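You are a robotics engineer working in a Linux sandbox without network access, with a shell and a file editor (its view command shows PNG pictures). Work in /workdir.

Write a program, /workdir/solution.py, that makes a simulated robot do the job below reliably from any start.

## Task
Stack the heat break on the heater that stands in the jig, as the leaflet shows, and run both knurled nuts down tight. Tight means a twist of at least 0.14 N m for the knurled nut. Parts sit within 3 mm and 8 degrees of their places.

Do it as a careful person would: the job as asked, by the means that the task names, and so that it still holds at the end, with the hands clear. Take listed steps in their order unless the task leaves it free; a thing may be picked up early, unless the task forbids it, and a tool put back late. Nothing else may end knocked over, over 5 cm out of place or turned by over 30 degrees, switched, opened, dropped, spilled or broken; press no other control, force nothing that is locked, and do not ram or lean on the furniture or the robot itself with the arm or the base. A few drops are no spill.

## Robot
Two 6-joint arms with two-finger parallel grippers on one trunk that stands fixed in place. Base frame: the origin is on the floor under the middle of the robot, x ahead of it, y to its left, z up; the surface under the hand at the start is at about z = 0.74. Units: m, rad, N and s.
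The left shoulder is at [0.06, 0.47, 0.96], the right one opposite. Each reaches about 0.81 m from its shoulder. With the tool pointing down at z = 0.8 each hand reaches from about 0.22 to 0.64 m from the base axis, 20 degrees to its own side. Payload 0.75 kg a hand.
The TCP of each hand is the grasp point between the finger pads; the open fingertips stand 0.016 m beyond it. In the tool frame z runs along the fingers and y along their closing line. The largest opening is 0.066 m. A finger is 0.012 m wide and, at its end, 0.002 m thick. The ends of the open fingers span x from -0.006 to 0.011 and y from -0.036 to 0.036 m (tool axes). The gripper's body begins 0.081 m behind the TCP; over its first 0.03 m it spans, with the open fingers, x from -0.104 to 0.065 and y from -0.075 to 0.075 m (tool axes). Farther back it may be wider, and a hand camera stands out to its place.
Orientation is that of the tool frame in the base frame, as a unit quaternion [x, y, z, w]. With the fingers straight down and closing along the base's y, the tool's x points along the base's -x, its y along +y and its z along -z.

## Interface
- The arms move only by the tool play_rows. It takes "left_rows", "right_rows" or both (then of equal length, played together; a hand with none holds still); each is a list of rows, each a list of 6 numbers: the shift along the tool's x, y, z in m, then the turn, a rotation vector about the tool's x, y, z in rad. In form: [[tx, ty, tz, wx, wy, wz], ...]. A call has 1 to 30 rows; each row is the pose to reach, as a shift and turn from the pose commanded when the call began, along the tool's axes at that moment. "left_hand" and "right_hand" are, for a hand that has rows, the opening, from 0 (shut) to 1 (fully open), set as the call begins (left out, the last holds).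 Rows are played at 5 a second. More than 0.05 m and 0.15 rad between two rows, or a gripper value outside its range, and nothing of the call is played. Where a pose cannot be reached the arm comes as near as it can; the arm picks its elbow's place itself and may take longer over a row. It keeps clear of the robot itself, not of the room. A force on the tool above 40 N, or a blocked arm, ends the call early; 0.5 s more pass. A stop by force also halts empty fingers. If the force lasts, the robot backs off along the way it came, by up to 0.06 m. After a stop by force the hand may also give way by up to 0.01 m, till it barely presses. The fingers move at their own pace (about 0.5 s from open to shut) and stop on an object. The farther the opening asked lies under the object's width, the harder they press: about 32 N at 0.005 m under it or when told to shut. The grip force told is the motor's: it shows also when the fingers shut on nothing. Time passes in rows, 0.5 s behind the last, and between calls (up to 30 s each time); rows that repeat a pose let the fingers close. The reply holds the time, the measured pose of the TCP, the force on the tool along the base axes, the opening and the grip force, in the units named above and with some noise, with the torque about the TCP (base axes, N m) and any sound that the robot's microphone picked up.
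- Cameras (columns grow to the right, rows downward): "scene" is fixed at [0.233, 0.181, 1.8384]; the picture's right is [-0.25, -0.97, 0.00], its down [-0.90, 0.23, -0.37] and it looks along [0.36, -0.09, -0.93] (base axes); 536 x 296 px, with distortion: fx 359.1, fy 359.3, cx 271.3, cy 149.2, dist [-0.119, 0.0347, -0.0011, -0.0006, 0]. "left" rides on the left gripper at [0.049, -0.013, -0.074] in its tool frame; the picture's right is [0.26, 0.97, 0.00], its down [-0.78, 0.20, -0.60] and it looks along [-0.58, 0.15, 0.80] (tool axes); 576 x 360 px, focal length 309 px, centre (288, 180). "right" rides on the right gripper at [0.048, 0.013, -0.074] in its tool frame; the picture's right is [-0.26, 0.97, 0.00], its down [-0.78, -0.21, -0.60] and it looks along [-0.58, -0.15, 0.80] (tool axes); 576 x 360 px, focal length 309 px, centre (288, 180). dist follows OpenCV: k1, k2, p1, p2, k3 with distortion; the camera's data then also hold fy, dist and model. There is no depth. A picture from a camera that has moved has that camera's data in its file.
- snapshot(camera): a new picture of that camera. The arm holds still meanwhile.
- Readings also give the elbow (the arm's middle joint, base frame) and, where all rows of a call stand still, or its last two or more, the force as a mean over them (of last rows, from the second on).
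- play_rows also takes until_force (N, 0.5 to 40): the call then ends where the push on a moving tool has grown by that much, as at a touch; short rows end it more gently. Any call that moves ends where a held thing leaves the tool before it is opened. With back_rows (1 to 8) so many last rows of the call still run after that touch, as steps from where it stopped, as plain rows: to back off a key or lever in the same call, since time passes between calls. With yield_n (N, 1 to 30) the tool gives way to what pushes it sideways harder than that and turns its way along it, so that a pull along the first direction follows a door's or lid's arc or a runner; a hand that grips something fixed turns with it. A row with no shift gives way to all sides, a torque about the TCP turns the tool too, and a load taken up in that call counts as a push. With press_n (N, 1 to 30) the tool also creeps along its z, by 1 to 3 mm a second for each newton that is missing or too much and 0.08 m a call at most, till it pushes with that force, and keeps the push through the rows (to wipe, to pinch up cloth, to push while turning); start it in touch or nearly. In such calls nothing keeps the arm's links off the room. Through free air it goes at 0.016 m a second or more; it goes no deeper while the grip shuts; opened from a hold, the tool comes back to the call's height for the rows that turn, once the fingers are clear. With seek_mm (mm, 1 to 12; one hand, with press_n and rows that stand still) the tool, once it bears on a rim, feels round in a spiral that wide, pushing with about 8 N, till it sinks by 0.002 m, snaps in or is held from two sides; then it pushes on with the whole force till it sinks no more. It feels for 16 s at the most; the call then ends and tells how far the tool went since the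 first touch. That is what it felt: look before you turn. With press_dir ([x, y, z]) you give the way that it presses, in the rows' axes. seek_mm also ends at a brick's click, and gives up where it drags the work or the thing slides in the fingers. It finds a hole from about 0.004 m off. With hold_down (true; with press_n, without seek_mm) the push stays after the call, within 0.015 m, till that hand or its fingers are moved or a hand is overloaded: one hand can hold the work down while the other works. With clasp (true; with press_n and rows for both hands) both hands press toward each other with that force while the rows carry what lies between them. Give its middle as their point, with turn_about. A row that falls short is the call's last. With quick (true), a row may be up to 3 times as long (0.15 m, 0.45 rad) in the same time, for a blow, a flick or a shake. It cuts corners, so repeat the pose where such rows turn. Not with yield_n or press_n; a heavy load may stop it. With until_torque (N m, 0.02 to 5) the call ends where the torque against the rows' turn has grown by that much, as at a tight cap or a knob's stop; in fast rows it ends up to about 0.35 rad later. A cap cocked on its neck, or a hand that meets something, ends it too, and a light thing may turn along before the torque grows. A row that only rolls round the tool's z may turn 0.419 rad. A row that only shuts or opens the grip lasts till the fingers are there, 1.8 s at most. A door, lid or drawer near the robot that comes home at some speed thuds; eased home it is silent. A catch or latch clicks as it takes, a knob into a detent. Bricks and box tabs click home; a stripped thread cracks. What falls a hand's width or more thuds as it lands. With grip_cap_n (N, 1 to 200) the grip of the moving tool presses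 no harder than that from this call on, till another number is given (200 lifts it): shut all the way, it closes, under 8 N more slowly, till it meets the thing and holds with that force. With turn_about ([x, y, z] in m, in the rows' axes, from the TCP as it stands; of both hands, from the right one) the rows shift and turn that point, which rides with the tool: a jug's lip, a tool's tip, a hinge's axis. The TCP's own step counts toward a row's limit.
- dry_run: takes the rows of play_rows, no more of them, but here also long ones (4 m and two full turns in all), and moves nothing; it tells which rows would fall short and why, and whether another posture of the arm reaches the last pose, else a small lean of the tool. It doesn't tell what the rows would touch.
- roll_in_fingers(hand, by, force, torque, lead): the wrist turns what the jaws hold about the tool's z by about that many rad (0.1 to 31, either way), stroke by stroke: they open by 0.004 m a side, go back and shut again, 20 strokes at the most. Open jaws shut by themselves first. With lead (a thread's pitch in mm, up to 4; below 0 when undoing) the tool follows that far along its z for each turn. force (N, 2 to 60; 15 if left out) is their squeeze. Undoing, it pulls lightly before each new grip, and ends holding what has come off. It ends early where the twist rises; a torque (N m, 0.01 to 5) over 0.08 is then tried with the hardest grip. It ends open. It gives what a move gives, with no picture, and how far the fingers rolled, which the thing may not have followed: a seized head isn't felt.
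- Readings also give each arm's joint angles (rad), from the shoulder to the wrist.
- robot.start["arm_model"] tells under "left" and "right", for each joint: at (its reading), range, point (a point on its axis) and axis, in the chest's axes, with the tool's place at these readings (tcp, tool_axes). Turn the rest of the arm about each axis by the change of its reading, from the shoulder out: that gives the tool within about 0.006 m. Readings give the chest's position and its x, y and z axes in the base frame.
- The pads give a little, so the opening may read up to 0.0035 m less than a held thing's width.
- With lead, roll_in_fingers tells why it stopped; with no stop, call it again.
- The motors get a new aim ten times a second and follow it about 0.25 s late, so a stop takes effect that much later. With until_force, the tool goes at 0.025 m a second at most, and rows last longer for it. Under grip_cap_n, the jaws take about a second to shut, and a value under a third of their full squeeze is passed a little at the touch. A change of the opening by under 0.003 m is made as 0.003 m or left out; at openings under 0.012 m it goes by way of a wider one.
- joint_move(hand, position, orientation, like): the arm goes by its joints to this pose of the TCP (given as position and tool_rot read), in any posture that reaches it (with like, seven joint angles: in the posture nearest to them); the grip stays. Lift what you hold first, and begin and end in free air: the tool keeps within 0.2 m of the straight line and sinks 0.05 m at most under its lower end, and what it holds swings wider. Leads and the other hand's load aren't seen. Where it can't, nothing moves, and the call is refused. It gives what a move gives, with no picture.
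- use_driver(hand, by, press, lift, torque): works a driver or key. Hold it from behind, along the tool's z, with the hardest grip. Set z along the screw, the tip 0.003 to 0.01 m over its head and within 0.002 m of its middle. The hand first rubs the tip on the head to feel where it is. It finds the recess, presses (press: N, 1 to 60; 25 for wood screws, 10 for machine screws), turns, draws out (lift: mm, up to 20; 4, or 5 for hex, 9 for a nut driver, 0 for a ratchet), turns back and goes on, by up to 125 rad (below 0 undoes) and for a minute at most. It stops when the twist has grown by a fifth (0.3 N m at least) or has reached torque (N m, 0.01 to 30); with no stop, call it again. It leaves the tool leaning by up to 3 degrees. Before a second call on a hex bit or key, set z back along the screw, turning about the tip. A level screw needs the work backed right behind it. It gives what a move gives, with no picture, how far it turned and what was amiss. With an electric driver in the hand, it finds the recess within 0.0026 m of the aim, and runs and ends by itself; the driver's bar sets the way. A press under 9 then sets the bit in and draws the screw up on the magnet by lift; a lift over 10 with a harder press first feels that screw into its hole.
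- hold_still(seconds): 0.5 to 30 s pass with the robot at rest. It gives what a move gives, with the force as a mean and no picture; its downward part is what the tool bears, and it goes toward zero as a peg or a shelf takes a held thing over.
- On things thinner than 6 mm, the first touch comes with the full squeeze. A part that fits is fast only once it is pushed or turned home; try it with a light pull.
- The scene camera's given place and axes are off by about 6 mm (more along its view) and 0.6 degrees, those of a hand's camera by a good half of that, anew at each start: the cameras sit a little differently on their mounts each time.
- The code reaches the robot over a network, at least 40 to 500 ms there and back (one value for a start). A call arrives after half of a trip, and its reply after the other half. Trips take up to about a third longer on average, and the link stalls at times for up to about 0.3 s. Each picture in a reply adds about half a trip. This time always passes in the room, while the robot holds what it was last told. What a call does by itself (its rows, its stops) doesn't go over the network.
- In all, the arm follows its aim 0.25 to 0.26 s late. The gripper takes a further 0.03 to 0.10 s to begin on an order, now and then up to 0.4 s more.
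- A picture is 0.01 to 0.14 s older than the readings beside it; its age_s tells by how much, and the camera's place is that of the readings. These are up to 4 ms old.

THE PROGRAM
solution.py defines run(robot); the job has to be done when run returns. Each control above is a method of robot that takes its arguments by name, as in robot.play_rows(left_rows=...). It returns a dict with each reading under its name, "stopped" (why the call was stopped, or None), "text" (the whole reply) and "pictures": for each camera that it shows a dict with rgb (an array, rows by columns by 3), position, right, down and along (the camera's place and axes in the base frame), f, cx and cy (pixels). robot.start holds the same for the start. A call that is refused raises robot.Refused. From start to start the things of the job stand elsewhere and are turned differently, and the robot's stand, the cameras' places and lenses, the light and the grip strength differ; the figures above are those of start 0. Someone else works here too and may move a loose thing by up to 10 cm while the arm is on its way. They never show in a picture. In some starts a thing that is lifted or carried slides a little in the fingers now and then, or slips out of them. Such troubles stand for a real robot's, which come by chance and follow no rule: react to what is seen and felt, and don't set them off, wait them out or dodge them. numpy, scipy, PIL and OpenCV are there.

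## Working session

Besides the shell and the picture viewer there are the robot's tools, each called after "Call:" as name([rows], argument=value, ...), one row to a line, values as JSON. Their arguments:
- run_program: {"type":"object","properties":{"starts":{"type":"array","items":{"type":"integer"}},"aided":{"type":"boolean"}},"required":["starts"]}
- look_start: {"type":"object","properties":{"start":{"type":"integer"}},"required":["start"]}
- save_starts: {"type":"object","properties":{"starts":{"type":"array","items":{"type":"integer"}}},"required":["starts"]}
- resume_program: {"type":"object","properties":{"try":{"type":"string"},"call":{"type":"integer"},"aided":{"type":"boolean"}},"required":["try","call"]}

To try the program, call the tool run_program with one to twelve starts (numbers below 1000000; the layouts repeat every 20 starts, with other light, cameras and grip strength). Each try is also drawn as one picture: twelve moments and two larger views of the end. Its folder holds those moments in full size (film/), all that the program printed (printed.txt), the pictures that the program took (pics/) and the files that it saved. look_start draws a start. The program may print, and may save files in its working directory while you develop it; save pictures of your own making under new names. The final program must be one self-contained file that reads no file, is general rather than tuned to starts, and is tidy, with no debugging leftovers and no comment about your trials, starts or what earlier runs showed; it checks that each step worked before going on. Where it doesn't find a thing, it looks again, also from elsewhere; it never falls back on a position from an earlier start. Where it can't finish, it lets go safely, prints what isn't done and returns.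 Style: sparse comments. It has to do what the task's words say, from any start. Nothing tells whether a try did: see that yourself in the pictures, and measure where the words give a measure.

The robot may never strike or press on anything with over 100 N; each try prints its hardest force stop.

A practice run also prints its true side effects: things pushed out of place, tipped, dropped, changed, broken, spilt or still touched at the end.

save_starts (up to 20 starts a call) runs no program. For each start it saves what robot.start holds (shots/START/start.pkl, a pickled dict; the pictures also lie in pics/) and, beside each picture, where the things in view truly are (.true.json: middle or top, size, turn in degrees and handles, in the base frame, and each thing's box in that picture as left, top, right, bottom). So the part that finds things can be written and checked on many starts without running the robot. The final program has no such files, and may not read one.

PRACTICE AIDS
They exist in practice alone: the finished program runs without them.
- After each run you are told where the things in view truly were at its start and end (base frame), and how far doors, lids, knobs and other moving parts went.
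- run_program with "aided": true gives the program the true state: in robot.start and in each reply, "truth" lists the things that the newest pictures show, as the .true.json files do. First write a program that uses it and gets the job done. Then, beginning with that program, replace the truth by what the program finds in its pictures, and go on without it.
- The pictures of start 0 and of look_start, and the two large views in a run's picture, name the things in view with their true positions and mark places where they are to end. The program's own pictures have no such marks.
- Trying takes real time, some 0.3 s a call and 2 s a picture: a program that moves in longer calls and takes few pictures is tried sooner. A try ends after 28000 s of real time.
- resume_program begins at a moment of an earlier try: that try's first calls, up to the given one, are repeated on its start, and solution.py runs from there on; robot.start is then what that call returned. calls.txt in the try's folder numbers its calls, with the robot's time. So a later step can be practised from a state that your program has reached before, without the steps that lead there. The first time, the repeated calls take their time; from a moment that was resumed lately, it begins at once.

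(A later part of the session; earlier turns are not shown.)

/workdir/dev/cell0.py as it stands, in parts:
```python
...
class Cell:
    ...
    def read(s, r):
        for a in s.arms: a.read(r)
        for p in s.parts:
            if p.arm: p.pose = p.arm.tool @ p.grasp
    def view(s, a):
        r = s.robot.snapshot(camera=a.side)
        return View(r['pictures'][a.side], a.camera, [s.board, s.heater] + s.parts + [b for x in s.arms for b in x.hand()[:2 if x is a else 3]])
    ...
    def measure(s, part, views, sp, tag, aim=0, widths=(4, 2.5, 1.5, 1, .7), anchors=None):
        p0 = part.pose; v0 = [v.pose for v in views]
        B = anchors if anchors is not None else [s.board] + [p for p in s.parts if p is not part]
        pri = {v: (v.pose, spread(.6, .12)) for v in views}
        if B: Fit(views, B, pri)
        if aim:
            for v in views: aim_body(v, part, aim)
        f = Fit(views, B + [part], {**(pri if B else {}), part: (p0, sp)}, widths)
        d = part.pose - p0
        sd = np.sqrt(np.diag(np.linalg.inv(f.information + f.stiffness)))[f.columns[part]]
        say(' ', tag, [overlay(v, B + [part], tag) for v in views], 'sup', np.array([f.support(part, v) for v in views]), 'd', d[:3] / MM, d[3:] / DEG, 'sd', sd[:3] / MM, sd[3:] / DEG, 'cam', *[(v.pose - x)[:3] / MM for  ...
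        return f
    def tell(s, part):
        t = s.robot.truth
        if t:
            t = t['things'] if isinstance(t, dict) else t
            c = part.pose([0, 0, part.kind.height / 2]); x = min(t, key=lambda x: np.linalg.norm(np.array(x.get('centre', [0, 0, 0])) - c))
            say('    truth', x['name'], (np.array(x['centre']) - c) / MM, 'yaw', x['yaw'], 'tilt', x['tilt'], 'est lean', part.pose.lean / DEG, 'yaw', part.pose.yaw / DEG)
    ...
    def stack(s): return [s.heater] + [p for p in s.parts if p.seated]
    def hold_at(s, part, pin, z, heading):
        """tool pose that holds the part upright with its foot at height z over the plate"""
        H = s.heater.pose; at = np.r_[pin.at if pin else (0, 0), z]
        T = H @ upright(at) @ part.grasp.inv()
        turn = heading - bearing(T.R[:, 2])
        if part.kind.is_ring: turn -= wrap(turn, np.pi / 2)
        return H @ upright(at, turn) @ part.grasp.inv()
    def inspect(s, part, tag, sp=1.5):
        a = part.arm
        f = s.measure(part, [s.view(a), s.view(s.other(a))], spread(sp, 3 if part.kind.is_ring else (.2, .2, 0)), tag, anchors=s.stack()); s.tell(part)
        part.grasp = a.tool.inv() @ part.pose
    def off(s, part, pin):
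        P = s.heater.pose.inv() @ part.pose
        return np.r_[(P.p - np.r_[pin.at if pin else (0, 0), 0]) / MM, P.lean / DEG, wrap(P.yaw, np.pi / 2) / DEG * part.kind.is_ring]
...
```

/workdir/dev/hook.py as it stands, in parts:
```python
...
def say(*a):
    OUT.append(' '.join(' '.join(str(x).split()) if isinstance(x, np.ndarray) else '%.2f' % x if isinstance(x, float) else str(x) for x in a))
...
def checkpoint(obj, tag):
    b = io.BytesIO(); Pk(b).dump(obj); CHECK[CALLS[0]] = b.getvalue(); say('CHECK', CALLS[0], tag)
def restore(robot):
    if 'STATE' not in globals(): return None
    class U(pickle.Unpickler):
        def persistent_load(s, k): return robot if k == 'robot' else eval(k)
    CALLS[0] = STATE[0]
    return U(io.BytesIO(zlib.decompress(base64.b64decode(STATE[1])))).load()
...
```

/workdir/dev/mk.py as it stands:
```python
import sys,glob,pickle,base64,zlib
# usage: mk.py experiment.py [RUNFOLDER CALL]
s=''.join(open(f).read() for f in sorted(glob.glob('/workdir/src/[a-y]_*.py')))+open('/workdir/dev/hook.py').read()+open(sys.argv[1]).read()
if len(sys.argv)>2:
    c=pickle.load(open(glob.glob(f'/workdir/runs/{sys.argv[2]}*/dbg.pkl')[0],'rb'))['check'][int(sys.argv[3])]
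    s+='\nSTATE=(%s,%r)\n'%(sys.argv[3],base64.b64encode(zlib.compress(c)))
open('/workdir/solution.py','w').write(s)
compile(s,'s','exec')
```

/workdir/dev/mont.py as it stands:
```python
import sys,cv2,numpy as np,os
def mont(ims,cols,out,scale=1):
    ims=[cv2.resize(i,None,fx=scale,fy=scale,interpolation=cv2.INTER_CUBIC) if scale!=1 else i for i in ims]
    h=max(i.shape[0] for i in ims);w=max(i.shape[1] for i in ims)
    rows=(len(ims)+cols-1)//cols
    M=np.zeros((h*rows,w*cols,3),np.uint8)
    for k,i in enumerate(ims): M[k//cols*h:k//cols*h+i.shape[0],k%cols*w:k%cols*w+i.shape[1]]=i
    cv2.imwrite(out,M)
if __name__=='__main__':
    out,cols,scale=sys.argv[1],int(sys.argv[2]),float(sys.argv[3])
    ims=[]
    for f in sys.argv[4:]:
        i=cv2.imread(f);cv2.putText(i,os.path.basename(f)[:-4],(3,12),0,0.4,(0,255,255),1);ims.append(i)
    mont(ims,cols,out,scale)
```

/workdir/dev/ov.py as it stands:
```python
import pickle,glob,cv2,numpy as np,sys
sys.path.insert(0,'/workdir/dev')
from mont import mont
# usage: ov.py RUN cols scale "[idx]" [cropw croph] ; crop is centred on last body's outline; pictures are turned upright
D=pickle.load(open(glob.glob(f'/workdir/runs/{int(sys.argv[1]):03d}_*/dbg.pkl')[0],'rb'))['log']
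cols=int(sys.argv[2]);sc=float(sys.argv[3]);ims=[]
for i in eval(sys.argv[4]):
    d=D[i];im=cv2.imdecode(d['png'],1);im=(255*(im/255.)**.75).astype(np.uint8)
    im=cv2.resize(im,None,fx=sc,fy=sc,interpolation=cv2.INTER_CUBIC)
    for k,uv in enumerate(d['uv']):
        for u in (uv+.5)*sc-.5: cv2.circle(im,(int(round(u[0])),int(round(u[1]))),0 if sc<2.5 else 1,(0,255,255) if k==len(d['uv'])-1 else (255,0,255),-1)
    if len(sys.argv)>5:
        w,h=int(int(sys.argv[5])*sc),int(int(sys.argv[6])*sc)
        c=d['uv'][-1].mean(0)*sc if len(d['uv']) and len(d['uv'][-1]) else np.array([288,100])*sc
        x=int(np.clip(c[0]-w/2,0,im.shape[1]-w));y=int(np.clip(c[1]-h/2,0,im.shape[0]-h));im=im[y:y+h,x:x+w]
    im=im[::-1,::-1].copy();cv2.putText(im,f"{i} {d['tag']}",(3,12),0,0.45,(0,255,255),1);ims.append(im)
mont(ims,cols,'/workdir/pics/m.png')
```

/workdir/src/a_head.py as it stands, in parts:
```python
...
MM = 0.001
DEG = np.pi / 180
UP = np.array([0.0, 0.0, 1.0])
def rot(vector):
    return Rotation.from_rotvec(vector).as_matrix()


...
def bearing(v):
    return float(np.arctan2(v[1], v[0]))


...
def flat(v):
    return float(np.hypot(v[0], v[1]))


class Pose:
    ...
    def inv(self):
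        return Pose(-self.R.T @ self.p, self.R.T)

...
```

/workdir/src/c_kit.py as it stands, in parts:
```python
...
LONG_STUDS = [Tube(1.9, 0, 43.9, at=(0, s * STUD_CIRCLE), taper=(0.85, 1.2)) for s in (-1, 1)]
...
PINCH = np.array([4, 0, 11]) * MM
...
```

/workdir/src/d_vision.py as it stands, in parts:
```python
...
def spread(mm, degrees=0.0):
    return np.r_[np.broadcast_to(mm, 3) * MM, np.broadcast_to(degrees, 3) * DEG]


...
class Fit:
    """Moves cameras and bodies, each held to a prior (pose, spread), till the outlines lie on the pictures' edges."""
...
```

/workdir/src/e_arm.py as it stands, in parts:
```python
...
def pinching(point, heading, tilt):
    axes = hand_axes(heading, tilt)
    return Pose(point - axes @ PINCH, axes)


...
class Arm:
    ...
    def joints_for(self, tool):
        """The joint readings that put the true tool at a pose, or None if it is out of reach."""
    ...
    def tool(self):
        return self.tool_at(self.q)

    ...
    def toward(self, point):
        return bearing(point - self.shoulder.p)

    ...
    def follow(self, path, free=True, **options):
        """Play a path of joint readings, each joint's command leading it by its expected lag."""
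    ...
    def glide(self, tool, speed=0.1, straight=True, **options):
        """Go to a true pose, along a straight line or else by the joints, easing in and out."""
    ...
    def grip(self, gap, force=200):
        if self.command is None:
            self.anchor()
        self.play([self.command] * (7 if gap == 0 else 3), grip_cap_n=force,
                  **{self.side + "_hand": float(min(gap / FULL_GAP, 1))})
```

```bash
cd /workdir && grep -v -E "^  (look|at \[|off)" runs/012_start1/out.txt | sed -E 's/ sd \[.*//' | cut -c1-130
```

```text
plan ceramic spacer -48.65 clear 19.07 q5 0.33
  at pick [-0.28 -0.28 -0.02] [-0.04 0.15 -0.09]
  gap 11.50 14.00 [0.32 0.39 1.08]
  lifted [2] sup [0.87] d [ 2.32 -1.15 0.05] [-0.01 0.02 0. ]
    truth ceramic spacer [-1.96 1.44 0.65] yaw -89.00 tilt 0 est lean 0.19 yaw 0.12
CHECK 156 picked
place ceramic spacer -32.06 low 15.90 top 43.90
  hover [3, 4] sup [0.91 0.74] d [-1.69 0.25 0.77] [-0.13 -0.18 -0. ]
    truth ceramic spacer [-0.93 0.62 -0.59] yaw -74.00 tilt 0 est lean 0.43 yaw 16.02
  near [5, 6] sup [0.88 0.84] d [-0.11 -0.2 0.2 ] [-0.14 -0.15 0. ]
    truth ceramic spacer [-0.54 0.77 0.18] yaw -73.00 tilt 0 est lean 0.40 yaw 16.63
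  in [-0.04 -0.31 38.51 0.04 0. ] [-1.2 0.5 1.1]
  in [7, 8] sup [0.9 0.91] d [ 0.04 0.16 -0.15] [-0.15 -0.17 0. ]
    truth ceramic spacer [ 0.02 0.64 -0.36] yaw -73.00 tilt 0 est lean 0.22 yaw 16.32
  low [ 0.63 -0.25 16.22 0.24 0. ] [ 0.8 -0.9 1.9]
  seated [9] sup [1.] d [ 0.18 -0.27 0.58] [ 1.99 -1.78 -0. ]
    truth ceramic spacer [ 0.03 1.01 -0.57] yaw -73.00 tilt 0 est lean 2.67 yaw -0.00
CHECK 176 placed
plan ceramic spacer -56.85 clear 19.85 q5 0.33
  at pick [-0.71 -0.29 -0.83] [-0.13 -0.06 0.24]
  gap 11.30 12.70 [-0.18 -0.91 -0.59]
  lifted [12] sup [0.85] d [ 0.1 -0.95 0.06] [-0.18 -0.33 -0. ]
    truth ceramic spacer [ 0.41 0.78 -0.25] yaw -90.00 tilt 0 est lean 0.32 yaw -0.15
CHECK 188 picked
place ceramic spacer -44.06 low 19.80 top 28.80
  hover [13, 14] sup [0.88 0.93] d [ 0.51 -0.57 0.15] [-0.2 -0.08 0. ]
    truth ceramic spacer [-0.47 0.76 0.02] yaw -76.00 tilt 1 est lean 0.58 yaw 13.14
  near [15, 16] sup [0.82 1. ] d [0.01 0.06 0.54] [-0.08 -0.08 -0. ]
    truth ceramic spacer [-0.49 0.52 -0.09] yaw -77.00 tilt 1 est lean 0.25 yaw 12.90
  in [ 0.37 0.44 24.53 0.07 0. ] [ 0.7 -0.3 2.2]
  in [17, 18] sup [0.84 0.88] d [-0.2 -0.25 -0.13] [-0.01 -0.1 -0. ]
    truth ceramic spacer [-0.67 0.8 -0.4 ] yaw -77.00 tilt 1 est lean 0.11 yaw 12.90
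  low [ 0. -0.21 19.68 0.16 0. ] [ 1.2 -0.7 1.7]
  seated [19] sup [0.88] d [ 0.52 -0.5 -0.17] [0.77 0.53 0. ]
    truth ceramic spacer [-1.08 0.59 0.17] yaw -77.00 tilt 0 est lean 0.93 yaw 0.00
CHECK 204 placed
plan ceramic spacer -49.29 clear 19.08 q5 0.32
  at pick [-0.49 0.43 -0.88] [ 0.01 -0.07 -0.31]
  gap 11.50 13.30 [-0.91 1.37 -1.12]
  lifted [22] sup [0.78] d [-0.6 0.18 0.36] [ 0.13 -0.15 -0. ]
    truth ceramic spacer [ 0.72 -0.01 0.2 ] yaw -90.00 tilt 1 est lean 0.40 yaw -0.27
CHECK 217 picked
place ceramic spacer -32.06 low 2.80 top 28.80
  hover [23, 24] sup [0.82 0.81] d [ 0.49 -0.83 0.1 ] [ 0.05 -0.06 -0. ]
    truth ceramic spacer [-0.48 0. -0.68] yaw -72.00 tilt 1 est lean 0.19 yaw 17.58
  near [25, 26] sup [0.8 0.86] d [ 0.54 -0.11 -0.23] [ 0.1 -0.09 -0. ]
    truth ceramic spacer [-0.8 0.3 -0.22] yaw -72.00 tilt 1 est lean 0.12 yaw 17.27
  in [ 0.26 -0.03 24.9 0.25 0. ] [ 1.3 -1.9 3.1]
  in [27, 28] sup [0.9 0.92] d [ 0.05 0.26 -0.23] [-0.05 -0.1 0. ]
    truth ceramic spacer [-0.77 0.77 0.33] yaw -72.00 tilt 1 est lean 0.35 yaw 17.51
  low [1.6 0.25 3.92 0.5 0. ] [ 0.8 -1.3 2.9]
  seated [29] sup [1.] d [ 0.3 -0.23 0.39] [ 2.09 -0.66 -0. ]
    truth ceramic spacer [ 0.28 1.48 -0.38] yaw -72.00 tilt 0 est lean 2.20 yaw -0.00
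CHECK 234 placed
plan ceramic spacer -53.36 clear 28.35 q5 0.30
  at pick [ 0.11 -0.11 0.31] [ 0.02 -0.08 -0.1 ]
  gap 11.50 12.60 [ 0.17 -0.72 -0.04]
  lifted [32] sup [0.92] d [-0.03 -0.46 0.39] [-0.38 -0.41 0. ]
    truth ceramic spacer [ 0.52 0.3 -0.07] yaw -89.00 tilt 0 est lean 0.46 yaw -0.03
CHECK 246 picked
place ceramic spacer -44.06 low 2.90 top 43.90
  hover [33, 34] sup [0.81 0.87] d [-0.14 -0.51 -0.28] [-0.03 -0.03 -0. ]
    truth ceramic spacer [ 0.87 0.65 -0.71] yaw -80.00 tilt 1 est lean 0.27 yaw 9.24
  near [35, 36] sup [0.84 0.88] d [-0.25 0.05 0.95] [-0.07 -0.1 -0. ]
    truth ceramic spacer [ 0.2 0.38 -0.55] yaw -80.00 tilt 1 est lean 0.06 yaw 9.22
  in [ 0.36 -0.08 39.56 0.15 0. ] [ 0.9 -0.5 2.3]
  in [37, 38] sup [0.9 0.9] d [-0.2 -0.16 -0.2 ] [-0.06 -0.09 -0. ]
    truth ceramic spacer [-0.16 0.74 -0.35] yaw -80.00 tilt 1 est lean 0.10 yaw 9.45
  low [ 0.04 -0.79 3.12 0.15 0. ] [ 1. -1.2 2.4]
  seated [39] sup [0.86] d [-0.04 0.05 0.18] [ 0.41 -0.55 0. ]
    truth ceramic spacer [ 0.11 -0.5 -0.18] yaw -80.00 tilt 0 est lean 0.68 yaw 0.00
CHECK 262 placed
plan steel backing ring -44.78 clear 13.67 q5 0.36
  at pick [-0.7 -0.63 -0.44] [ 0.22 -0.04 -0.32]
  gap 56.20 12.30 [0.03 0.57 0.01]
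  lifted [42] sup [0.97] d [ 0.37 0.47 -0.26] [ 0.09 -0.13 0.03]
    truth steel backing ring [0.69 0.35 0.01] yaw -90.00 tilt 0 est lean 0.06 yaw 0.09
CHECK 276 picked
place steel backing ring -44.06 low 16.90 top 43.90
  hover [43, 44] sup [0.97 0.93] d [-0.34 -0.3 -0.24] [-0.07 0.11 -0.07]
    truth steel backing ring [ 0.47 0.09 -0.94] yaw -90.00 tilt 0 est lean 0.50 yaw -0.10
  near [45, 46] sup [0.97 0.9 ] d [-0.18 0.08 0.65] [ 0.03 -0.03 0.05]
    truth steel backing ring [ 0.61 -0.15 -0.54] yaw -90.00 tilt 0 est lean 0.11 yaw -0.01
  in [ 0.41 0.07 39.61 0.21 -0.09] [ 0.5 -0.9 1.8]
  in [47, 48] sup [0.97 0.94] d [-0.15 -0.07 -0.14] [ 0.06 -0.03 0.09]
    truth steel backing ring [ 0.74 -0. -0.57] yaw -90.00 tilt 0 est lean 0.28 yaw 0.00
  low [-0.21 -0.1 17.39 0.27 -0.16] [ 0.1 -0.8 3.2]
  seated [49] sup [0.87] d [ 0.23 -0.07 0.09] [-0.03 -0.06 -0.44]
    truth steel backing ring [ 0.77 0.07 -0.19] yaw -90.00 tilt 0 est lean 0.07 yaw -0.44
CHECK 291 placed
plan black fibre ring 46.71 clear 11.55 q5 0.25
  at pick [0.14 0.59 0.65] [ 0.01 -0.08 0.07]
  gap 52.90 12.80 [1.11 0.73 1.41]
  lifted [52] sup [0.96] d [ 0.13 -0.08 0.92] [ 0.02 0.08 -0.16]
    truth black fibre ring [ 0.45 -0.13 -1.03] yaw -90.00 tilt 0 est lean 0.32 yaw 0.21
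CHECK 305 picked
place black fibre ring 43.08 low 25.90 top 43.90
  hover [53, 54] sup [0.67 0.9 ] d [-0.72 0.29 -1.29] [ 0.96 -0.47 1.83]
    truth black fibre ring [ 1.19 -0.3 -0.35] yaw -90.00 tilt 0 est lean 1.52 yaw 1.75
  near [55, 56] sup [0.61 0.87] d [ 0. -0.42 0.32] [ 0.6 -1.78 -2.51]
    truth black fibre ring [ 1.25 -0.36 0.19] yaw -92.00 tilt 1 est lean 1.74 yaw -2.57
  in [ 0.13 0.65 39.7 0.13 -0.11] [-7. -6.2 -0.6]
  in [57, 58] sup [0.58 0.79] d [ 0.08 -0.03 0.09] [0.08 0.03 0.11]
    truth black fibre ring [0.79 0.38 0.12] yaw -89.00 tilt 3 est lean 0.17 yaw 0.00
  low [ 0.86 1.1 28.54 0.52 0.25] [0.1 0.1 3.4]
  seated [59] sup [0.71] d [-0.49 -0.27 -0.59] [-1.73 -1.58 -0.77]
    truth black fibre ring [0.51 0.24 0.49] yaw -90.00 tilt 0 est lean 2.34 yaw -0.77
CHECK 321 placed
plan black collar 43.41 clear 12.68 q5 0.31
  at pick [-0.51 -0.74 -0.05] [-0.04 0.18 -0.04]
  gap 56.20 13.00 [ 0.63 0.55 -0.14]
  lifted [62] sup [0.95] d [1.13 0.56 0.87] [-0.25 -0.26 0.11]
    truth thick black collar [-0.48 -0.22 -0.85] yaw -90.00 tilt 0 est lean 0.45 yaw 0.18
CHECK 333 picked
place black collar 43.08 low 20.90 top 43.90
  hover [63, 64] sup [0.98 0.97] d [-0.6 -0.69 -0.2 ] [-0.12 0.1 0. ]
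    truth thick black collar [ 0.92 0.58 -0.51] yaw -90.00 tilt 0 est lean 0.25 yaw -0.17
  near [65, 66] sup [0.98 0.96] d [0.26 0.08 0.03] [ 0.13 -0.05 -0.03]
    truth thick black collar [ 0.48 0.56 -0.57] yaw -90.00 tilt 1 est lean 0.36 yaw -0.23
  in [-0.15 0.61 37.44 0.08 0.2 ] [-2.1 -1.3 0.5]
  in [67, 68] sup [0.98 0.96] d [-0.01 -0.22 0.01] [0.08 0.01 0.05]
    truth thick black collar [ 0.15 0.61 -0.65] yaw -90.00 tilt 0 est lean 0.12 yaw 0.24
  low [ 0.82 0.64 21.66 0.15 0.04] [1.2 0.7 1.6]
  seated [69] sup [0.81] d [0.71 0.63 0.04] [-0.02 0.11 -0.02]
    truth thick black collar [ 0.28 0.36 -0.24] yaw -90.00 tilt 0 est lean 0.11 yaw -0.02
CHECK 349 placed
plan washer 59.56 clear 14.48 q5 0.34
  at pick [-0.55 -0.69 0.15] [-0.17 0.05 0.2 ]
  gap 14.80 13.00 [-0.52 0.32 -0.05]
  lifted [72] sup [0.93] d [-0.13 0.45 0.47] [ 0.11 -0.1 -0. ]
    truth wide washer [-0.69 -1.48 -0.53] yaw -90.00 tilt 0 est lean 0.26 yaw 0.45
CHECK 361 picked
place washer 43.08 low 40.90 top 43.90
  hover [73, 74] sup [0.84 0.87] d [-0.76 -1.21 0.07] [-0.12 0.16 0. ]
    truth wide washer [-0.03 0.99 -0.21] yaw -107.00 tilt 1 est lean 0.74 yaw -16.60
  near [75, 76] sup [0.82 0.87] d [-0.15 0.01 0.27] [-0.03 0.09 0. ]
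    truth wide washer [-0.11 0.27 -0.96] yaw -107.00 tilt 1 est lean 0.76 yaw -16.33
  in [ 0.59 0.53 38.98 0.36 -0. ] [1.8 1.9 1.8]
  in [77, 78] sup [0.85 0.87] d [0.13 0.11 0.2 ] [-0.08 -0.01 0. ]
    truth wide washer [ 0.28 -0.13 -0.33] yaw -107.00 tilt 1 est lean 0.28 yaw -16.46
  low [ 0.62 0.69 42.96 0.17 -0. ] [ 1.2 0.9 -4. ]
  seated [79] sup [0.77] d [ 0.24 0.28 -0.08] [-0.7 -2.09 0. ]
    truth wide washer [ 0.8 0.21 -0.07] yaw -107.00 tilt 0 est lean 2.20 yaw 0.00
CHECK 381 placed
plan washer 56.10 clear 14.49 q5 0.32
  at pick [-0.32 -0.17 0.34] [ 0.04 0.13 -0.36]
  gap 14.90 12.50 [-0.09 0.9 0.73]
  lifted [82] sup [0.9] d [0.53 1.94 0.52] [ 0.01 0.02 -0. ]
    truth wide washer [-1.35 -2.15 -0.66] yaw -90.00 tilt 0 est lean 0.17 yaw 0.26
CHECK 393 picked
place washer 43.08 low 38.90 top 43.90
  hover [83, 84] sup [0.82 0.85] d [-1.36 -1.65 0.56] [-0.05 0.14 -0. ]
    truth wide washer [-0.65 0.62 -0.33] yaw -103.00 tilt 0 est lean 0.09 yaw -12.84
  near [85, 86] sup [0.79 0.85] d [-0.06 -0.14 -0.08] [-0.08 0.09 0. ]
    truth wide washer [-0.05 0.66 -0.79] yaw -103.00 tilt 0 est lean 0.21 yaw -13.00
  in [ 0.55 -0.15 39.07 0.14 -0. ] [2.3 2. 1.9]
  in [87, 88] sup [0.8 0.85] d [ 0.06 -0.01 0.06] [-0.11 0.1 0. ]
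    truth wide washer [ 0.39 0.65 -0.28] yaw -103.00 tilt 1 est lean 0.03 yaw -13.14
  low [ 0.41 0.1 40.74 0.39 -0. ] [ 7.3 7. -0.3]
  seated [89] sup [0.7] d [-0.07 -0.06 -0.01] [-0.43 -0.77 -0. ]
    truth wide washer [ 0.09 0.55 -1.14] yaw -103.00 tilt 0 est lean 0.88 yaw -0.00
CHECK 408 placed
plan knurled nut 45.79 clear 19.74 q5 0.32
  at pick [0.05 0.52 0.5 ] [ 0.05 0.23 -0.49]
  gap 19.10 16.10 [-1.12 1.97 -0.23]
  lifted [92] sup [0.84] d [-0.59 2.8 0.41] [-0.27 -0.02 0. ]
    truth knurled nut [-0.63 -0.81 -0.11] yaw -90.00 tilt 0 est lean 0.46 yaw -0.25
CHECK 420 picked
place knurled nut 43.08 low 34.90 top 43.90
  hover [93, 94] sup [0.8 0.97] d [-0.54 -0.5 0.08] [-0.06 0.1 0. ]
    truth knurled nut [-0.33 0.82 -0.9 ] yaw -93.00 tilt 0 est lean 0.23 yaw -3.26
  near [95, 96] sup [0.78 0.92] d [ 0.04 -0.03 -0.33] [-0.05 0.05 -0. ]
    truth knurled nut [ 0.28 0.44 -0.23] yaw -93.00 tilt 0 est lean 0.29 yaw -3.27
CHECK 427 placed
```

```bash
cd /workdir && python3 dev/ov.py 12 4 3 "[53,54,75,76,91,92,95,96]" 130 130; tail -3 runs/012_start1/calls.txt; tail -4 runs/012_start1/out.txt
```

```text
425 693.2 s play_rows
426 693.4 s snapshot
427 693.8 s snapshot
  near [95, 96] sup [0.78 0.92] d [ 0.04 -0.03 -0.33] [-0.05 0.05 -0. ] sd [0.12 0.09 0.05] [0.16 0.16 0. ] cam [-0.44 -0.46 -0.2 ] [-0.74 0.11 1.33]
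    truth knurled nut [ 0.28 0.44 -0.23] yaw -93.00 tilt 0 est lean 0.29 yaw -3.27
  off [-0.31 0.05 46.53 0.29 -0. ]
CHECK 427 placed
```

View /workdir/pics/m.png

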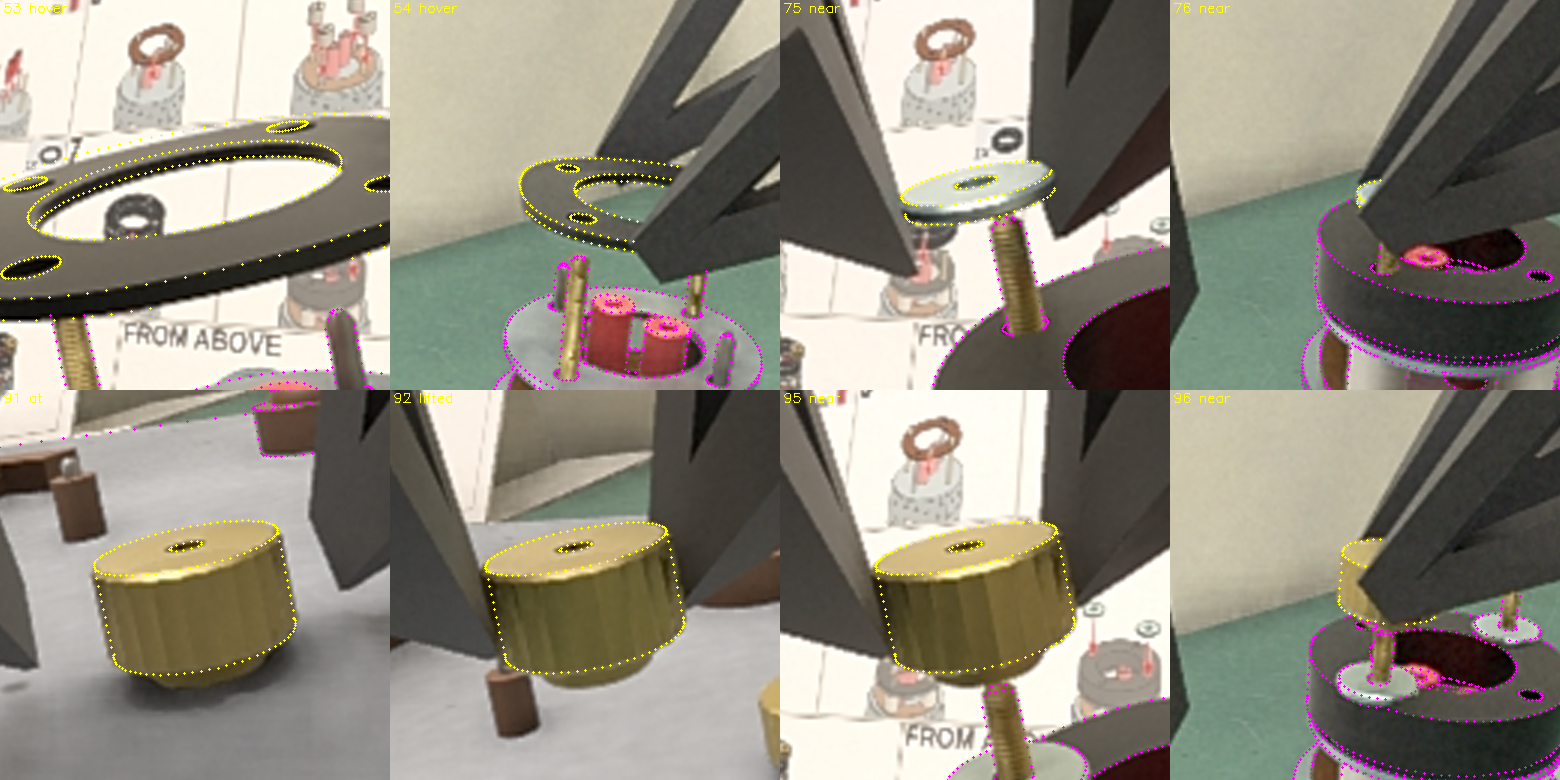

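```bash
cd /workdir && python3 - <<'EOF'
p='/workdir/dev/cell0.py'; s=open(p).read()
s=s.replace('''        if B: Fit(views, B, pri)
''','''        if B: Fit(views, B, pri)
        if part.arm: p0 = part.pose = views[0].pose @ v0[0].inv() @ part.pose
''')
open(p,'w').write(s)
EOF
cat > dev/e9m.py <<'EOF'
def swing(a, poses, **o):
    path = [a.joints_for(p) for p in poses]
    assert all(q is not None for q in path), 'reach'
    a.follow(path, **o)
def ft(a): return np.array(a.reply[a.side + '_ft_force']), np.array(a.reply[a.side + '_torque'])
def main(robot):
    c = restore(robot); L, R = c.arms; a = R
    part = c.parts[12]; pin = LONG_STUDS[1]; top = pin.z1
    h0 = a.toward(part.pose.p); w = 24 * DEG
    a.glide(c.hold_at(part, pin, top + 8 * MM, h0), .03)
    a.glide(c.hold_at(part, pin, top + 8 * MM, h0 + w), .03)
    c.inspect(part, 'hover')
    for i in range(6):
        a.glide(c.hold_at(part, pin, top + 3 * MM, h0 + w), .03); o = c.off(part, pin); say('  off', o)
        if flat(o) < .6: break
    for z in (-1, -4, -8):
        a.glide(c.hold_at(part, pin, top + z * MM, h0 + w), .01, free=False); say('in', z, c.off(part, pin), *ft(a))
    say(a.reply['text'])
    c.inspect(part, 'in', .7); say('  off', c.off(part, pin)); checkpoint(c, 'on')
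    for k in range(6):
        z = c.off(part, pin)[2] * MM
        swing(a, [c.hold_at(part, pin, z - 3 * MM, h) for h in np.linspace(h0 + w, h0 - w, 12)], free=False); say('swung', c.off(part, pin), *ft(a))
        c.inspect(part, 'swung', .7); say('  off', c.off(part, pin))
        z = c.off(part, pin)[2] * MM
        a.glide(a.tool + UP * 1e-5, free=False)
        part.arm = None; a.grip(28 * MM)
        swing(a, [c.hold_at(part, pin, z, h) for h in np.linspace(h0 - w, h0 + w, 12)])
        c.measure(part, [c.view(a), c.view(L)], spread(1, (3, 3, 0)), 'open', anchors=c.stack()); c.tell(part); say('  off', c.off(part, pin))
        a.grip(0, 15); part.arm = a; part.grasp = a.tool.inv() @ part.pose; checkpoint(c, 'regrip')
EOF
cat dev/cell0.py dev/e9m.py > dev/e8.py; python3 dev/mk.py dev/e8.py 012 427
```

```text
(no output)
```

Call:
resume_program(try="012_start1", call=427, aided=true)

```text
start 1: the program ran to its end; ended at 800 s after 66 calls; force stops 0; side effects: hb nut1 is still touched; picture: runs/013_start1/film.png
truly, at the start (base frame, m): brown fibre ring middle [0.619, 0.122, 0.763], turned -90.0 degrees; steel backing ring middle [0.619, 0.212, 0.763], turned -90.0 degrees; black fibre ring middle [0.619, -0.138, 0.763], turned -90.0 degrees; thick black collar middle [0.619, -0.228, 0.756], turned -90.0 degrees; ceramic spacer middle [0.529, 0.112, 0.757], turned -90.0 degrees; ceramic spacer middle [0.529, 0.162, 0.757], turned -90.0 degrees; ceramic spacer middle [0.474, 0.112, 0.757], turned -90.0 degrees; ceramic spacer middle [0.474, 0.162, 0.757], turned -90.0 degrees; red terminal sleeve middle [0.529, 0.217, 0.762], turned -90.0 degrees; wide washer middle [0.529, -0.128, 0.763], turned -90.0 degrees; red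 terminal sleeve middle [0.474, 0.217, 0.762], turned -90.0 degrees; wide washer middle [0.474, -0.128, 0.763], turned -90.0 degrees; knurled nut middle [0.529, -0.193, 0.756], turned -90.0 degrees; knurled nut middle [0.474, -0.193, 0.756], turned -90.0 degrees; upright heater middle [0.554, -0.008, 0.85], turned -90.0 degrees; heat break kit board middle [0.544, -0.008, 0.798], turned -90.0 degrees
truly, at the end (base frame, m): brown fibre ring middle [0.554, -0.008, 0.903], turned -89.0 degrees; steel backing ring middle [0.553, -0.008, 0.919], turned -89.0 degrees; black fibre ring middle [0.553, -0.009, 0.921], turned -89.0 degrees; thick black collar middle [0.554, -0.008, 0.928], turned -89.0 degrees; ceramic spacer middle [0.553, 0.014, 0.911], turned -79.0 degrees; ceramic spacer middle [0.531, -0.009, 0.911], turned -71.0 degrees; red terminal sleeve middle [0.546, -0.008, 0.915], turned -66.0 degrees; wide washer middle [0.554, -0.03, 0.935], turned -102.0 degrees; red terminal sleeve middle [0.562, -0.008, 0.915], turned -98.0 degrees; wide washer middle [0.554, 0.015, 0.935], turned -107.0 degrees; knurled nut middle [0.529, -0.193, 0.756], turned -90.0 degrees; knurled nut middle [0.554, 0.014, 0.946], turned -2.0 degrees; upright heater middle [0.554, -0.008, 0.85], turned -89.0 degrees; heat break kit board middle [0.544, -0.008, 0.798], turned -90.0 degrees; heat break kit leaflet middle [0.821, 0.273, 0.873], turned -88.0 degrees
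```

```bash
cd /workdir; cat runs/013_start1/out.txt | sed -E 's/ sd \[.*//' | cut -c1-150
```

```text
  hover [0, 1] sup [0.84 0.83] d [0.05 0.48 0.27] [-0.04 0.05 0. ]
    truth knurled nut [ 0.31 -0.05 -0.91] yaw -68.00 tilt 0 est lean 0.31 yaw 21.91
  off [ 0.86 -0.6 45.78 0.1 0. ]
  off [ 0.57 -0.32 48.91 0.19 0. ]
  off [-0.07 -0.21 46.15 0.22 0. ]
in -1 [ 0.84 -0.22 42.81 0.11 0. ] [0.9 0.2 1.8] [-0.05 0.02 0.05]
in -4 [ 0.38 -0.02 39.63 0.23 0. ] [5.7 5.3 2. ] [-0.03 0.05 -0.01]
in -8 [ 0.52 0.18 38.24 0.32 0. ] [0.1 0.5 3.8] [-0.1 0.18 0.08]
time_s: 708.5
left_position: [0.4963, 0.0796, 0.972]
left_tool_rot: [0.548, 0.799, -0.135, 0.208]
left_ft_force: [-5.3, 3.3, -1.0]
left_torque: [-0.01, -0.07, 0.05]
left_finger_gap: 0.0643
left_grip_force: 0.1
left_joint angles: [0.648, 0.532, 0.0, 1.176, 0.29, 1.011, -0.658]
left_elbow: [0.2219, 0.3471, 1.1878]
right_position: [0.5498, 0.0126, 0.9603]
right_tool_rot: [-0.515, 0.753, 0.218, 0.348]
right_ft_force: [0.1, 0.5, 3.8]
right_torque: [-0.1, 0.18, 0.08]
right_finger_gap: 0.0191
right_grip_force: 16.3
right_joint angles: [0.677, 0.784, 0.0, 0.913, 0.543, 0.737, -0.796]
right_elbow: [0.2578, -0.311, 1.1299]
right joints allow a turn about the tool's z of: [3.84, -2.269]
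chest position: [-0.0002, 0.0, 0.9601]
chest axes: [[1.0, 0.0, 0.0001], [0.0, 1.0, 0.0], [-0.0001, 0.0, 1.0]]
  in [2, 3] sup [0.8 0.94] d [ 0.29 0.84 -0.11] [-0.05 0.15 0. ]
    truth knurled nut [ 0.71 -0.16 -1.13] yaw -67.00 tilt 0 est lean 0.13 yaw 22.16
  off [ 0.29 0.64 38.43 0.13 0. ]
CHECK 439 on
swung [ 0.31 0.78 38.19 0.38 -0. ] [-5.3 -8.3 -0.3] [0.11 0.04 0.08]
  swung [4, 5] sup [0.79 0.67] d [-0.21 -0.19 -0.05] [-0.19 0.1 0. ]
    truth knurled nut [ 0.33 0.22 -1.23] yaw -115.00 tilt 0 est lean 0.38 yaw -25.57
  off [-0.36 0.31 38.53 0.38 -0. ]
  open [6, 7] sup [0.81 0.95] d [ 1.09 0.38 -0.3 ] [ 0.71 -2.47 -0. ]
    truth knurled nut [-0.42 -0.03 -0.95] yaw -115.00 tilt 0 est lean 2.39 yaw -25.61
  off [ 0.67 0.64 38.26 2.39 -0. ]
CHECK 448 regrip
swung [-0.04 0.99 38.06 0.18 0. ] [-4.2 -8. 0. ] [0.05 0.01 0.09]
  swung [8, 9] sup [0.81 0.59] d [ 0.09 -0.1 -0.05] [-0.09 0.21 -0. ]
    truth knurled nut [ 0.1 0.17 -1.07] yaw -164.00 tilt 0 est lean 0.26 yaw -75.16
  off [-0.13 0.35 38.37 0.26 0. ]
  open [10, 11] sup [0.82 0.93] d [ 0.9 0.49 -0.26] [-0.61 -0.14 0. ]
    truth knurled nut [-0.38 -0.03 -0.89] yaw -165.00 tilt 0 est lean 0.68 yaw -75.37
  off [ 0.35 0.46 38.19 0.68 0. ]
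CHECK 457 regrip
swung [ 0.82 -0.13 37.94 0.43 -0. ] [-4.1 -7.8 -0.2] [ 0.09 -0.02 0.12]
  swung [12, 13] sup [0.77 0.73] d [-0.92 0.33 0.12] [-0.15 0.05 0. ]
    truth knurled nut [ 0.01 0.26 -0.99] yaw 147.00 tilt 0 est lean 0.56 yaw -123.54
  off [-0.07 0.27 38.29 0.56 -0. ]
  open [14, 15] sup [0.79 0.85] d [ 0.87 0.16 -0.29] [-0.63 -0.51 0. ]
    truth knurled nut [-0.69 -0.87 -0.78] yaw 147.00 tilt 0 est lean 0.28 yaw -123.64
  off [ 0.69 0.34 38.08 0.28 -0. ]
CHECK 466 regrip
swung [ 0.13 0.56 37.7 0.56 0. ] [-4.8 -7.8 -0.5] [0.1 0.01 0.07]
  swung [16, 17] sup [0.81 0.68] d [-0.11 -0.45 0.28] [-0.18 0.15 0. ]
    truth knurled nut [ 0.15 0.42 -0.97] yaw 96.00 tilt 0 est lean 0.53 yaw -172.28
  off [-0.19 0.13 38.27 0.53 0. ]
  open [18, 19] sup [0.74 0.9 ] d [ 0.41 0.5 -0.29] [-0.37 0.24 0. ]
    truth knurled nut [-0.32 -0.12 -0.72] yaw 96.00 tilt 0 est lean 0.59 yaw -172.32
  off [ 0.25 0.62 38.02 0.59 0. ]
CHECK 475 regrip
swung [-0.09 0.53 38.09 0.63 -0. ] [-4.6 -6. 1.7] [0.01 0.07 0.06]
  swung [20, 21] sup [0.79 0.64] d [-0.33 -0.33 -0.14] [-0.2 0.06 -0. ]
    truth knurled nut [-1.4 -1.03 -0.75] yaw 45.00 tilt 0 est lean 0.60 yaw 139.32
  off [ 0.35 0.58 38.05 0.6 -0. ]
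  open [22, 23] sup [0.69 0.91] d [ 0.43 -0.02 -0.3 ] [-0.68 -2.45 0. ]
    truth knurled nut [-0.24 -1.03 -0.45] yaw 45.00 tilt 0 est lean 1.83 yaw 139.35
  off [ 0.45 0.5 37.75 1.83 -0. ]
CHECK 484 regrip
swung [ 0.72 0.24 37.86 0.29 -0. ] [-4.4 -6.3 1.1] [0.06 0.03 0.06]
  swung [24, 25] sup [0.79 0.85] d [-0.93 -0.39 0.09] [-0.07 0.16 0. ]
    truth knurled nut [-0.09 -0.47 -0.67] yaw -3.00 tilt 0 est lean 0.30 yaw 89.49
  off [ 0.06 -0.01 37.97 0.3 -0. ]
  open [26, 27] sup [0.76 0.94] d [ 1. 0.46 -0.24] [-0.68 -0.02 0. ]
    truth knurled nut [-0.61 -0.77 -0.48] yaw -4.00 tilt 0 est lean 0.75 yaw 89.34
  off [ 0.56 0.2 37.78 0.75 -0. ]
CHECK 493 regrip
```

```bash
cd /workdir && for r in 011 012 013; do ls -l --time-style=full-iso runs/${r}_start1/pics/*.png | awk '{print $7,$9}' | sed -n '1p;4p;$p'; ls -l --time-style=full-iso runs/${r}_start1/ | awk '{print $7,$9}'; done; python3 dev/ov.py 13 4 3 "[2,3,4,5,6,7,26,27]" 130 130
```

```text
00:00:00.000000000 runs/011_start1/pics/000_left.png
00:00:00.000000000 runs/011_start1/pics/003_left.png
00:00:00.000000000 runs/011_start1/pics/183_left.png
 
00:00:00.000000000 calls.txt
06:22:59.790225895 dbg.pkl
06:23:17.466225101 film
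00:00:00.000000000 film.png
06:22:59.791024355 out.txt
06:22:54.557275294 pics
06:18:50.411827769 printed.txt
06:18:50.156628059 solution.py
00:00:00.000000000 runs/012_start1/pics/173_right.png
00:00:00.000000000 runs/012_start1/pics/185_left.png
00:00:00.000000000 runs/012_start1/pics/476_left.png
 
00:00:00.000000000 calls.txt
06:37:42.606186248 dbg.pkl
06:38:08.266185096 film
00:00:00.000000000 film.png
06:37:42.608290276 out.txt
06:37:41.759311093 pics
06:23:54.706858718 printed.txt
06:23:54.455716980 solution.py
00:00:00.000000000 runs/013_start1/pics/478_left.png
00:00:00.000000000 runs/013_start1/pics/489_right.png
00:00:00.000000000 runs/013_start1/pics/546_left.png
 
00:00:00.000000000 calls.txt
07:04:12.690114840 dbg.pkl
07:07:01.118107276 film
00:00:00.000000000 film.png
07:04:12.692154178 out.txt
07:03:45.189400943 pics
06:38:48.174047835 printed.txt
06:38:47.923503308 solution.py
```

View /workdir/pics/m.png

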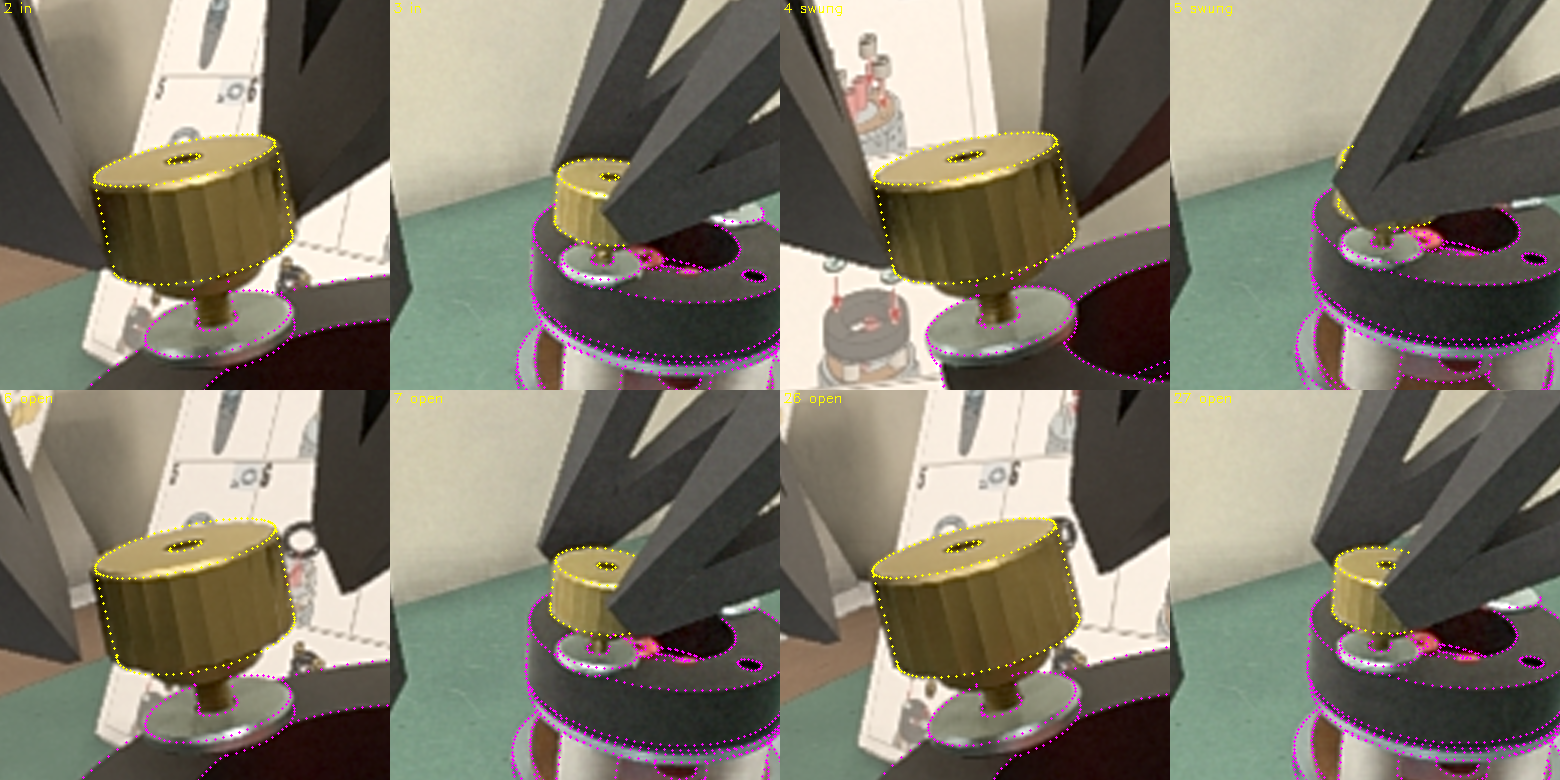

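```bash
cd /workdir
cat > dev/e10m.py <<'EOF'
def swing(a, poses, **o):
    path = [a.joints_for(p) for p in poses]
    assert all(q is not None for q in path), 'reach'
    a.follow(path, **o)
def ft(a): return np.array(a.reply[a.side + '_ft_force']), np.array(a.reply[a.side + '_torque']), 't', a.reply['time_s'], int(time.time() - T0)
T0 = time.time()
def main(robot):
    c = restore(robot); L, R = c.arms; a = R
    part = c.parts[12]; pin = LONG_STUDS[1]; top = pin.z1
    h0 = 43.08 * DEG
    say(*ft(a))
    a.glide(c.hold_at(part, pin, top - 7 * MM, h0), .01, free=False); say('in', c.off(part, pin), *ft(a))
    part.arm = None; a.grip(27 * MM); say(*ft(a))
    def look(tag):
        c.measure(part, [c.view(L)], spread((.3, .3, 1.5), (.1, .1, 0)), tag, anchors=c.stack()); c.tell(part); say('  off', c.off(part, pin), 'hand', (a.tool(PINCH) - part.pose.p) @ rot(UP * h0) / MM, *ft(a))
    P = lambda u, v, z=10, h=0, t=75: pinching(part.pose.p + rot(UP * h0) @ np.array([u, v, z]) * MM, h0 + h * DEG, t * DEG)
    a.glide(P(0, 0), .05); look('ready')
    for side in (12, 20):
        swing(a, [P(0, -side / 2), P(0, -side)] + [P(u, -side) for u in (7, 14, 21, 28)], free=False); look('fwd%d' % side)
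        swing(a, [P(28, 0), P(28, side)] + [P(u, side) for u in (21, 14, 7, 0)], free=False); look('back%d' % side)
    for k in range(3):
        swing(a, ([P(0, 0), P(0, -side)] + [P(u, -side) for u in (7, 14, 21, 28)] + [P(28, 0), P(28, side)] + [P(u, side) for u in (21, 14, 7, 0)]) * 2 + [P(0, 0)], free=False); look('cycle')
    checkpoint(c, 'rubbed')
    if c.off(part, pin)[2] > 35: return
    for F in (8, 8, 15, 25, 200):
        a.glide(P(3, 0, 9, 30), .05, right_hand=.41); look('back')
        a.grip(0, F); say('grip', F, a.gap / MM, a.reply['right_grip_force'], *ft(a))
        for hs in ((25, 18, 10), (3, -3, -10), (-17, -24, -30)):
            swing(a, [P(3, 0, 9, h) for h in hs + hs[-1:]], free=False); say('   sw', hs[-1], (bearing(a.tool.R[:, 2]) - h0) / DEG, *ft(a))
        look('swung'); say([(x['centre'], x['yaw'], x['tilt']) for x in robot.truth if 'heater' in x['name']]); a.grip(27 * MM)
EOF
cat dev/cell0.py dev/e10m.py > dev/e8.py; python3 dev/mk.py dev/e8.py 012 427
```

```text
(no output)
```

Call:
resume_program(try="012_start1", call=427, aided=true)

```text
start 1: the program ran to its end; ended at 698 s after 2 calls; force stops 0; side effects: none; picture: runs/014_start1/film.png
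truly, at the start (base frame, m): brown fibre ring middle [0.619, 0.122, 0.763], turned -90.0 degrees; steel backing ring middle [0.619, 0.212, 0.763], turned -90.0 degrees; black fibre ring middle [0.619, -0.138, 0.763], turned -90.0 degrees; thick black collar middle [0.619, -0.228, 0.756], turned -90.0 degrees; ceramic spacer middle [0.529, 0.112, 0.757], turned -90.0 degrees; ceramic spacer middle [0.529, 0.162, 0.757], turned -90.0 degrees; ceramic spacer middle [0.474, 0.112, 0.757], turned -90.0 degrees; ceramic spacer middle [0.474, 0.162, 0.757], turned -90.0 degrees; red terminal sleeve middle [0.529, 0.217, 0.762], turned -90.0 degrees; wide washer middle [0.529, -0.128, 0.763], turned -90.0 degrees; red terminal sleeve middle [0.474, 0.217, 0.762], turned -90.0 degrees; wide washer middle [0.474, -0.128, 0.763], turned -90.0 degrees; knurled nut middle [0.529, -0.193, 0.756], turned -90.0 degrees; knurled nut middle [0.474, -0.193, 0.756], turned -90.0 degrees; upright heater middle [0.554, -0.008, 0.85], turned -90.0 degrees; heat break kit board middle [0.544, -0.008, 0.798], turned -90.0 degrees
truly, at the end (base frame, m): brown fibre ring middle [0.554, -0.007, 0.903], turned -90.0 degrees; steel backing ring middle [0.554, -0.007, 0.919], turned -90.0 degrees; black fibre ring middle [0.554, -0.008, 0.921], turned -90.0 degrees; thick black collar middle [0.555, -0.007, 0.927], turned -90.0 degrees; ceramic spacer middle [0.554, 0.015, 0.911], turned -79.0 degrees; ceramic spacer middle [0.532, -0.008, 0.911], turned -71.0 degrees; red terminal sleeve middle [0.547, -0.007, 0.914], turned -66.0 degrees; wide washer middle [0.554, -0.03, 0.934], turned -103.0 degrees; red terminal sleeve middle [0.562, -0.007, 0.914], turned -98.0 degrees; wide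 washer middle [0.554, 0.015, 0.934], turned -107.0 degrees; knurled nut middle [0.529, -0.193, 0.756], turned -90.0 degrees; knurled nut middle [0.554, 0.015, 0.946], turned -93.0 degrees; upright heater middle [0.554, -0.008, 0.85], turned -90.0 degrees; heat break kit board middle [0.544, -0.008, 0.798], turned -90.0 degrees; heat break kit leaflet middle [0.821, 0.273, 0.873], turned -88.0 degrees
```

```bash
cd /workdir; cat runs/014_start1/out.txt | sed -E 's/ sd \[.*//' | cut -c1-150
```

```text
[1. 1.3 2.3] [-0.04 0.12 -0.05] t 693.20 0
in [ 1.65 1.18 37.88 0.41 -0. ] [-0.6 1.1 6.7] [-0.18 0.08 -0.03] t 696.10 13
[1.8 2.1 2. ] [-0.07 0.03 -0.05] t 698.40 36
Traceback (most recent call last):
  File "solution.py", line 669, in run
    try: main(Counted(robot))
         ~~~~^^^^^^^^^^^^^^^^
  File "solution.py", line 826, in main
    a.glide(P(0, 0), .05); look('ready')
    ~~~~~~~^^^^^^^^^^^^^^
  File "solution.py", line 584, in glide
    raise Trouble(f"the {self.side} arm cannot reach {tool.p.round(3)}")
<run_path>.Trouble: the right arm cannot reach [0.55 0.01 0.96]
```

```bash
cd /workdir && python3 - <<'EOF'
p='/workdir/dev/e10m.py'; s=open(p).read()
s=s.replace("    def look(tag):","    h0 = 18 * DEG\n    def look(tag):").replace('t=75','t=67').replace('(7, 14, 21, 28)','(6, 12, 18, 24)').replace('P(28,','P(24,').replace('(21, 14, 7, 0)','(18, 12, 6, 0)')
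s=s.replace("    for F in","    h0 = 43 * DEG\n    for F in").replace('P(3, 0, 9, 30)','P(2, 0, 10, 24, 48)').replace('P(3, 0, 9, h)','P(2, 0, 10, h, 48)').replace('((25, 18, 10), (3, -3, -10), (-17, -24, -30))','((19, 13, 8), (3, -3, -8), (-13, -19, -24))')
open(p,'w').write(s)
EOF
cat dev/cell0.py dev/e10m.py > dev/e8.py; python3 dev/mk.py dev/e8.py 012 427
```

```text
(no output)
```

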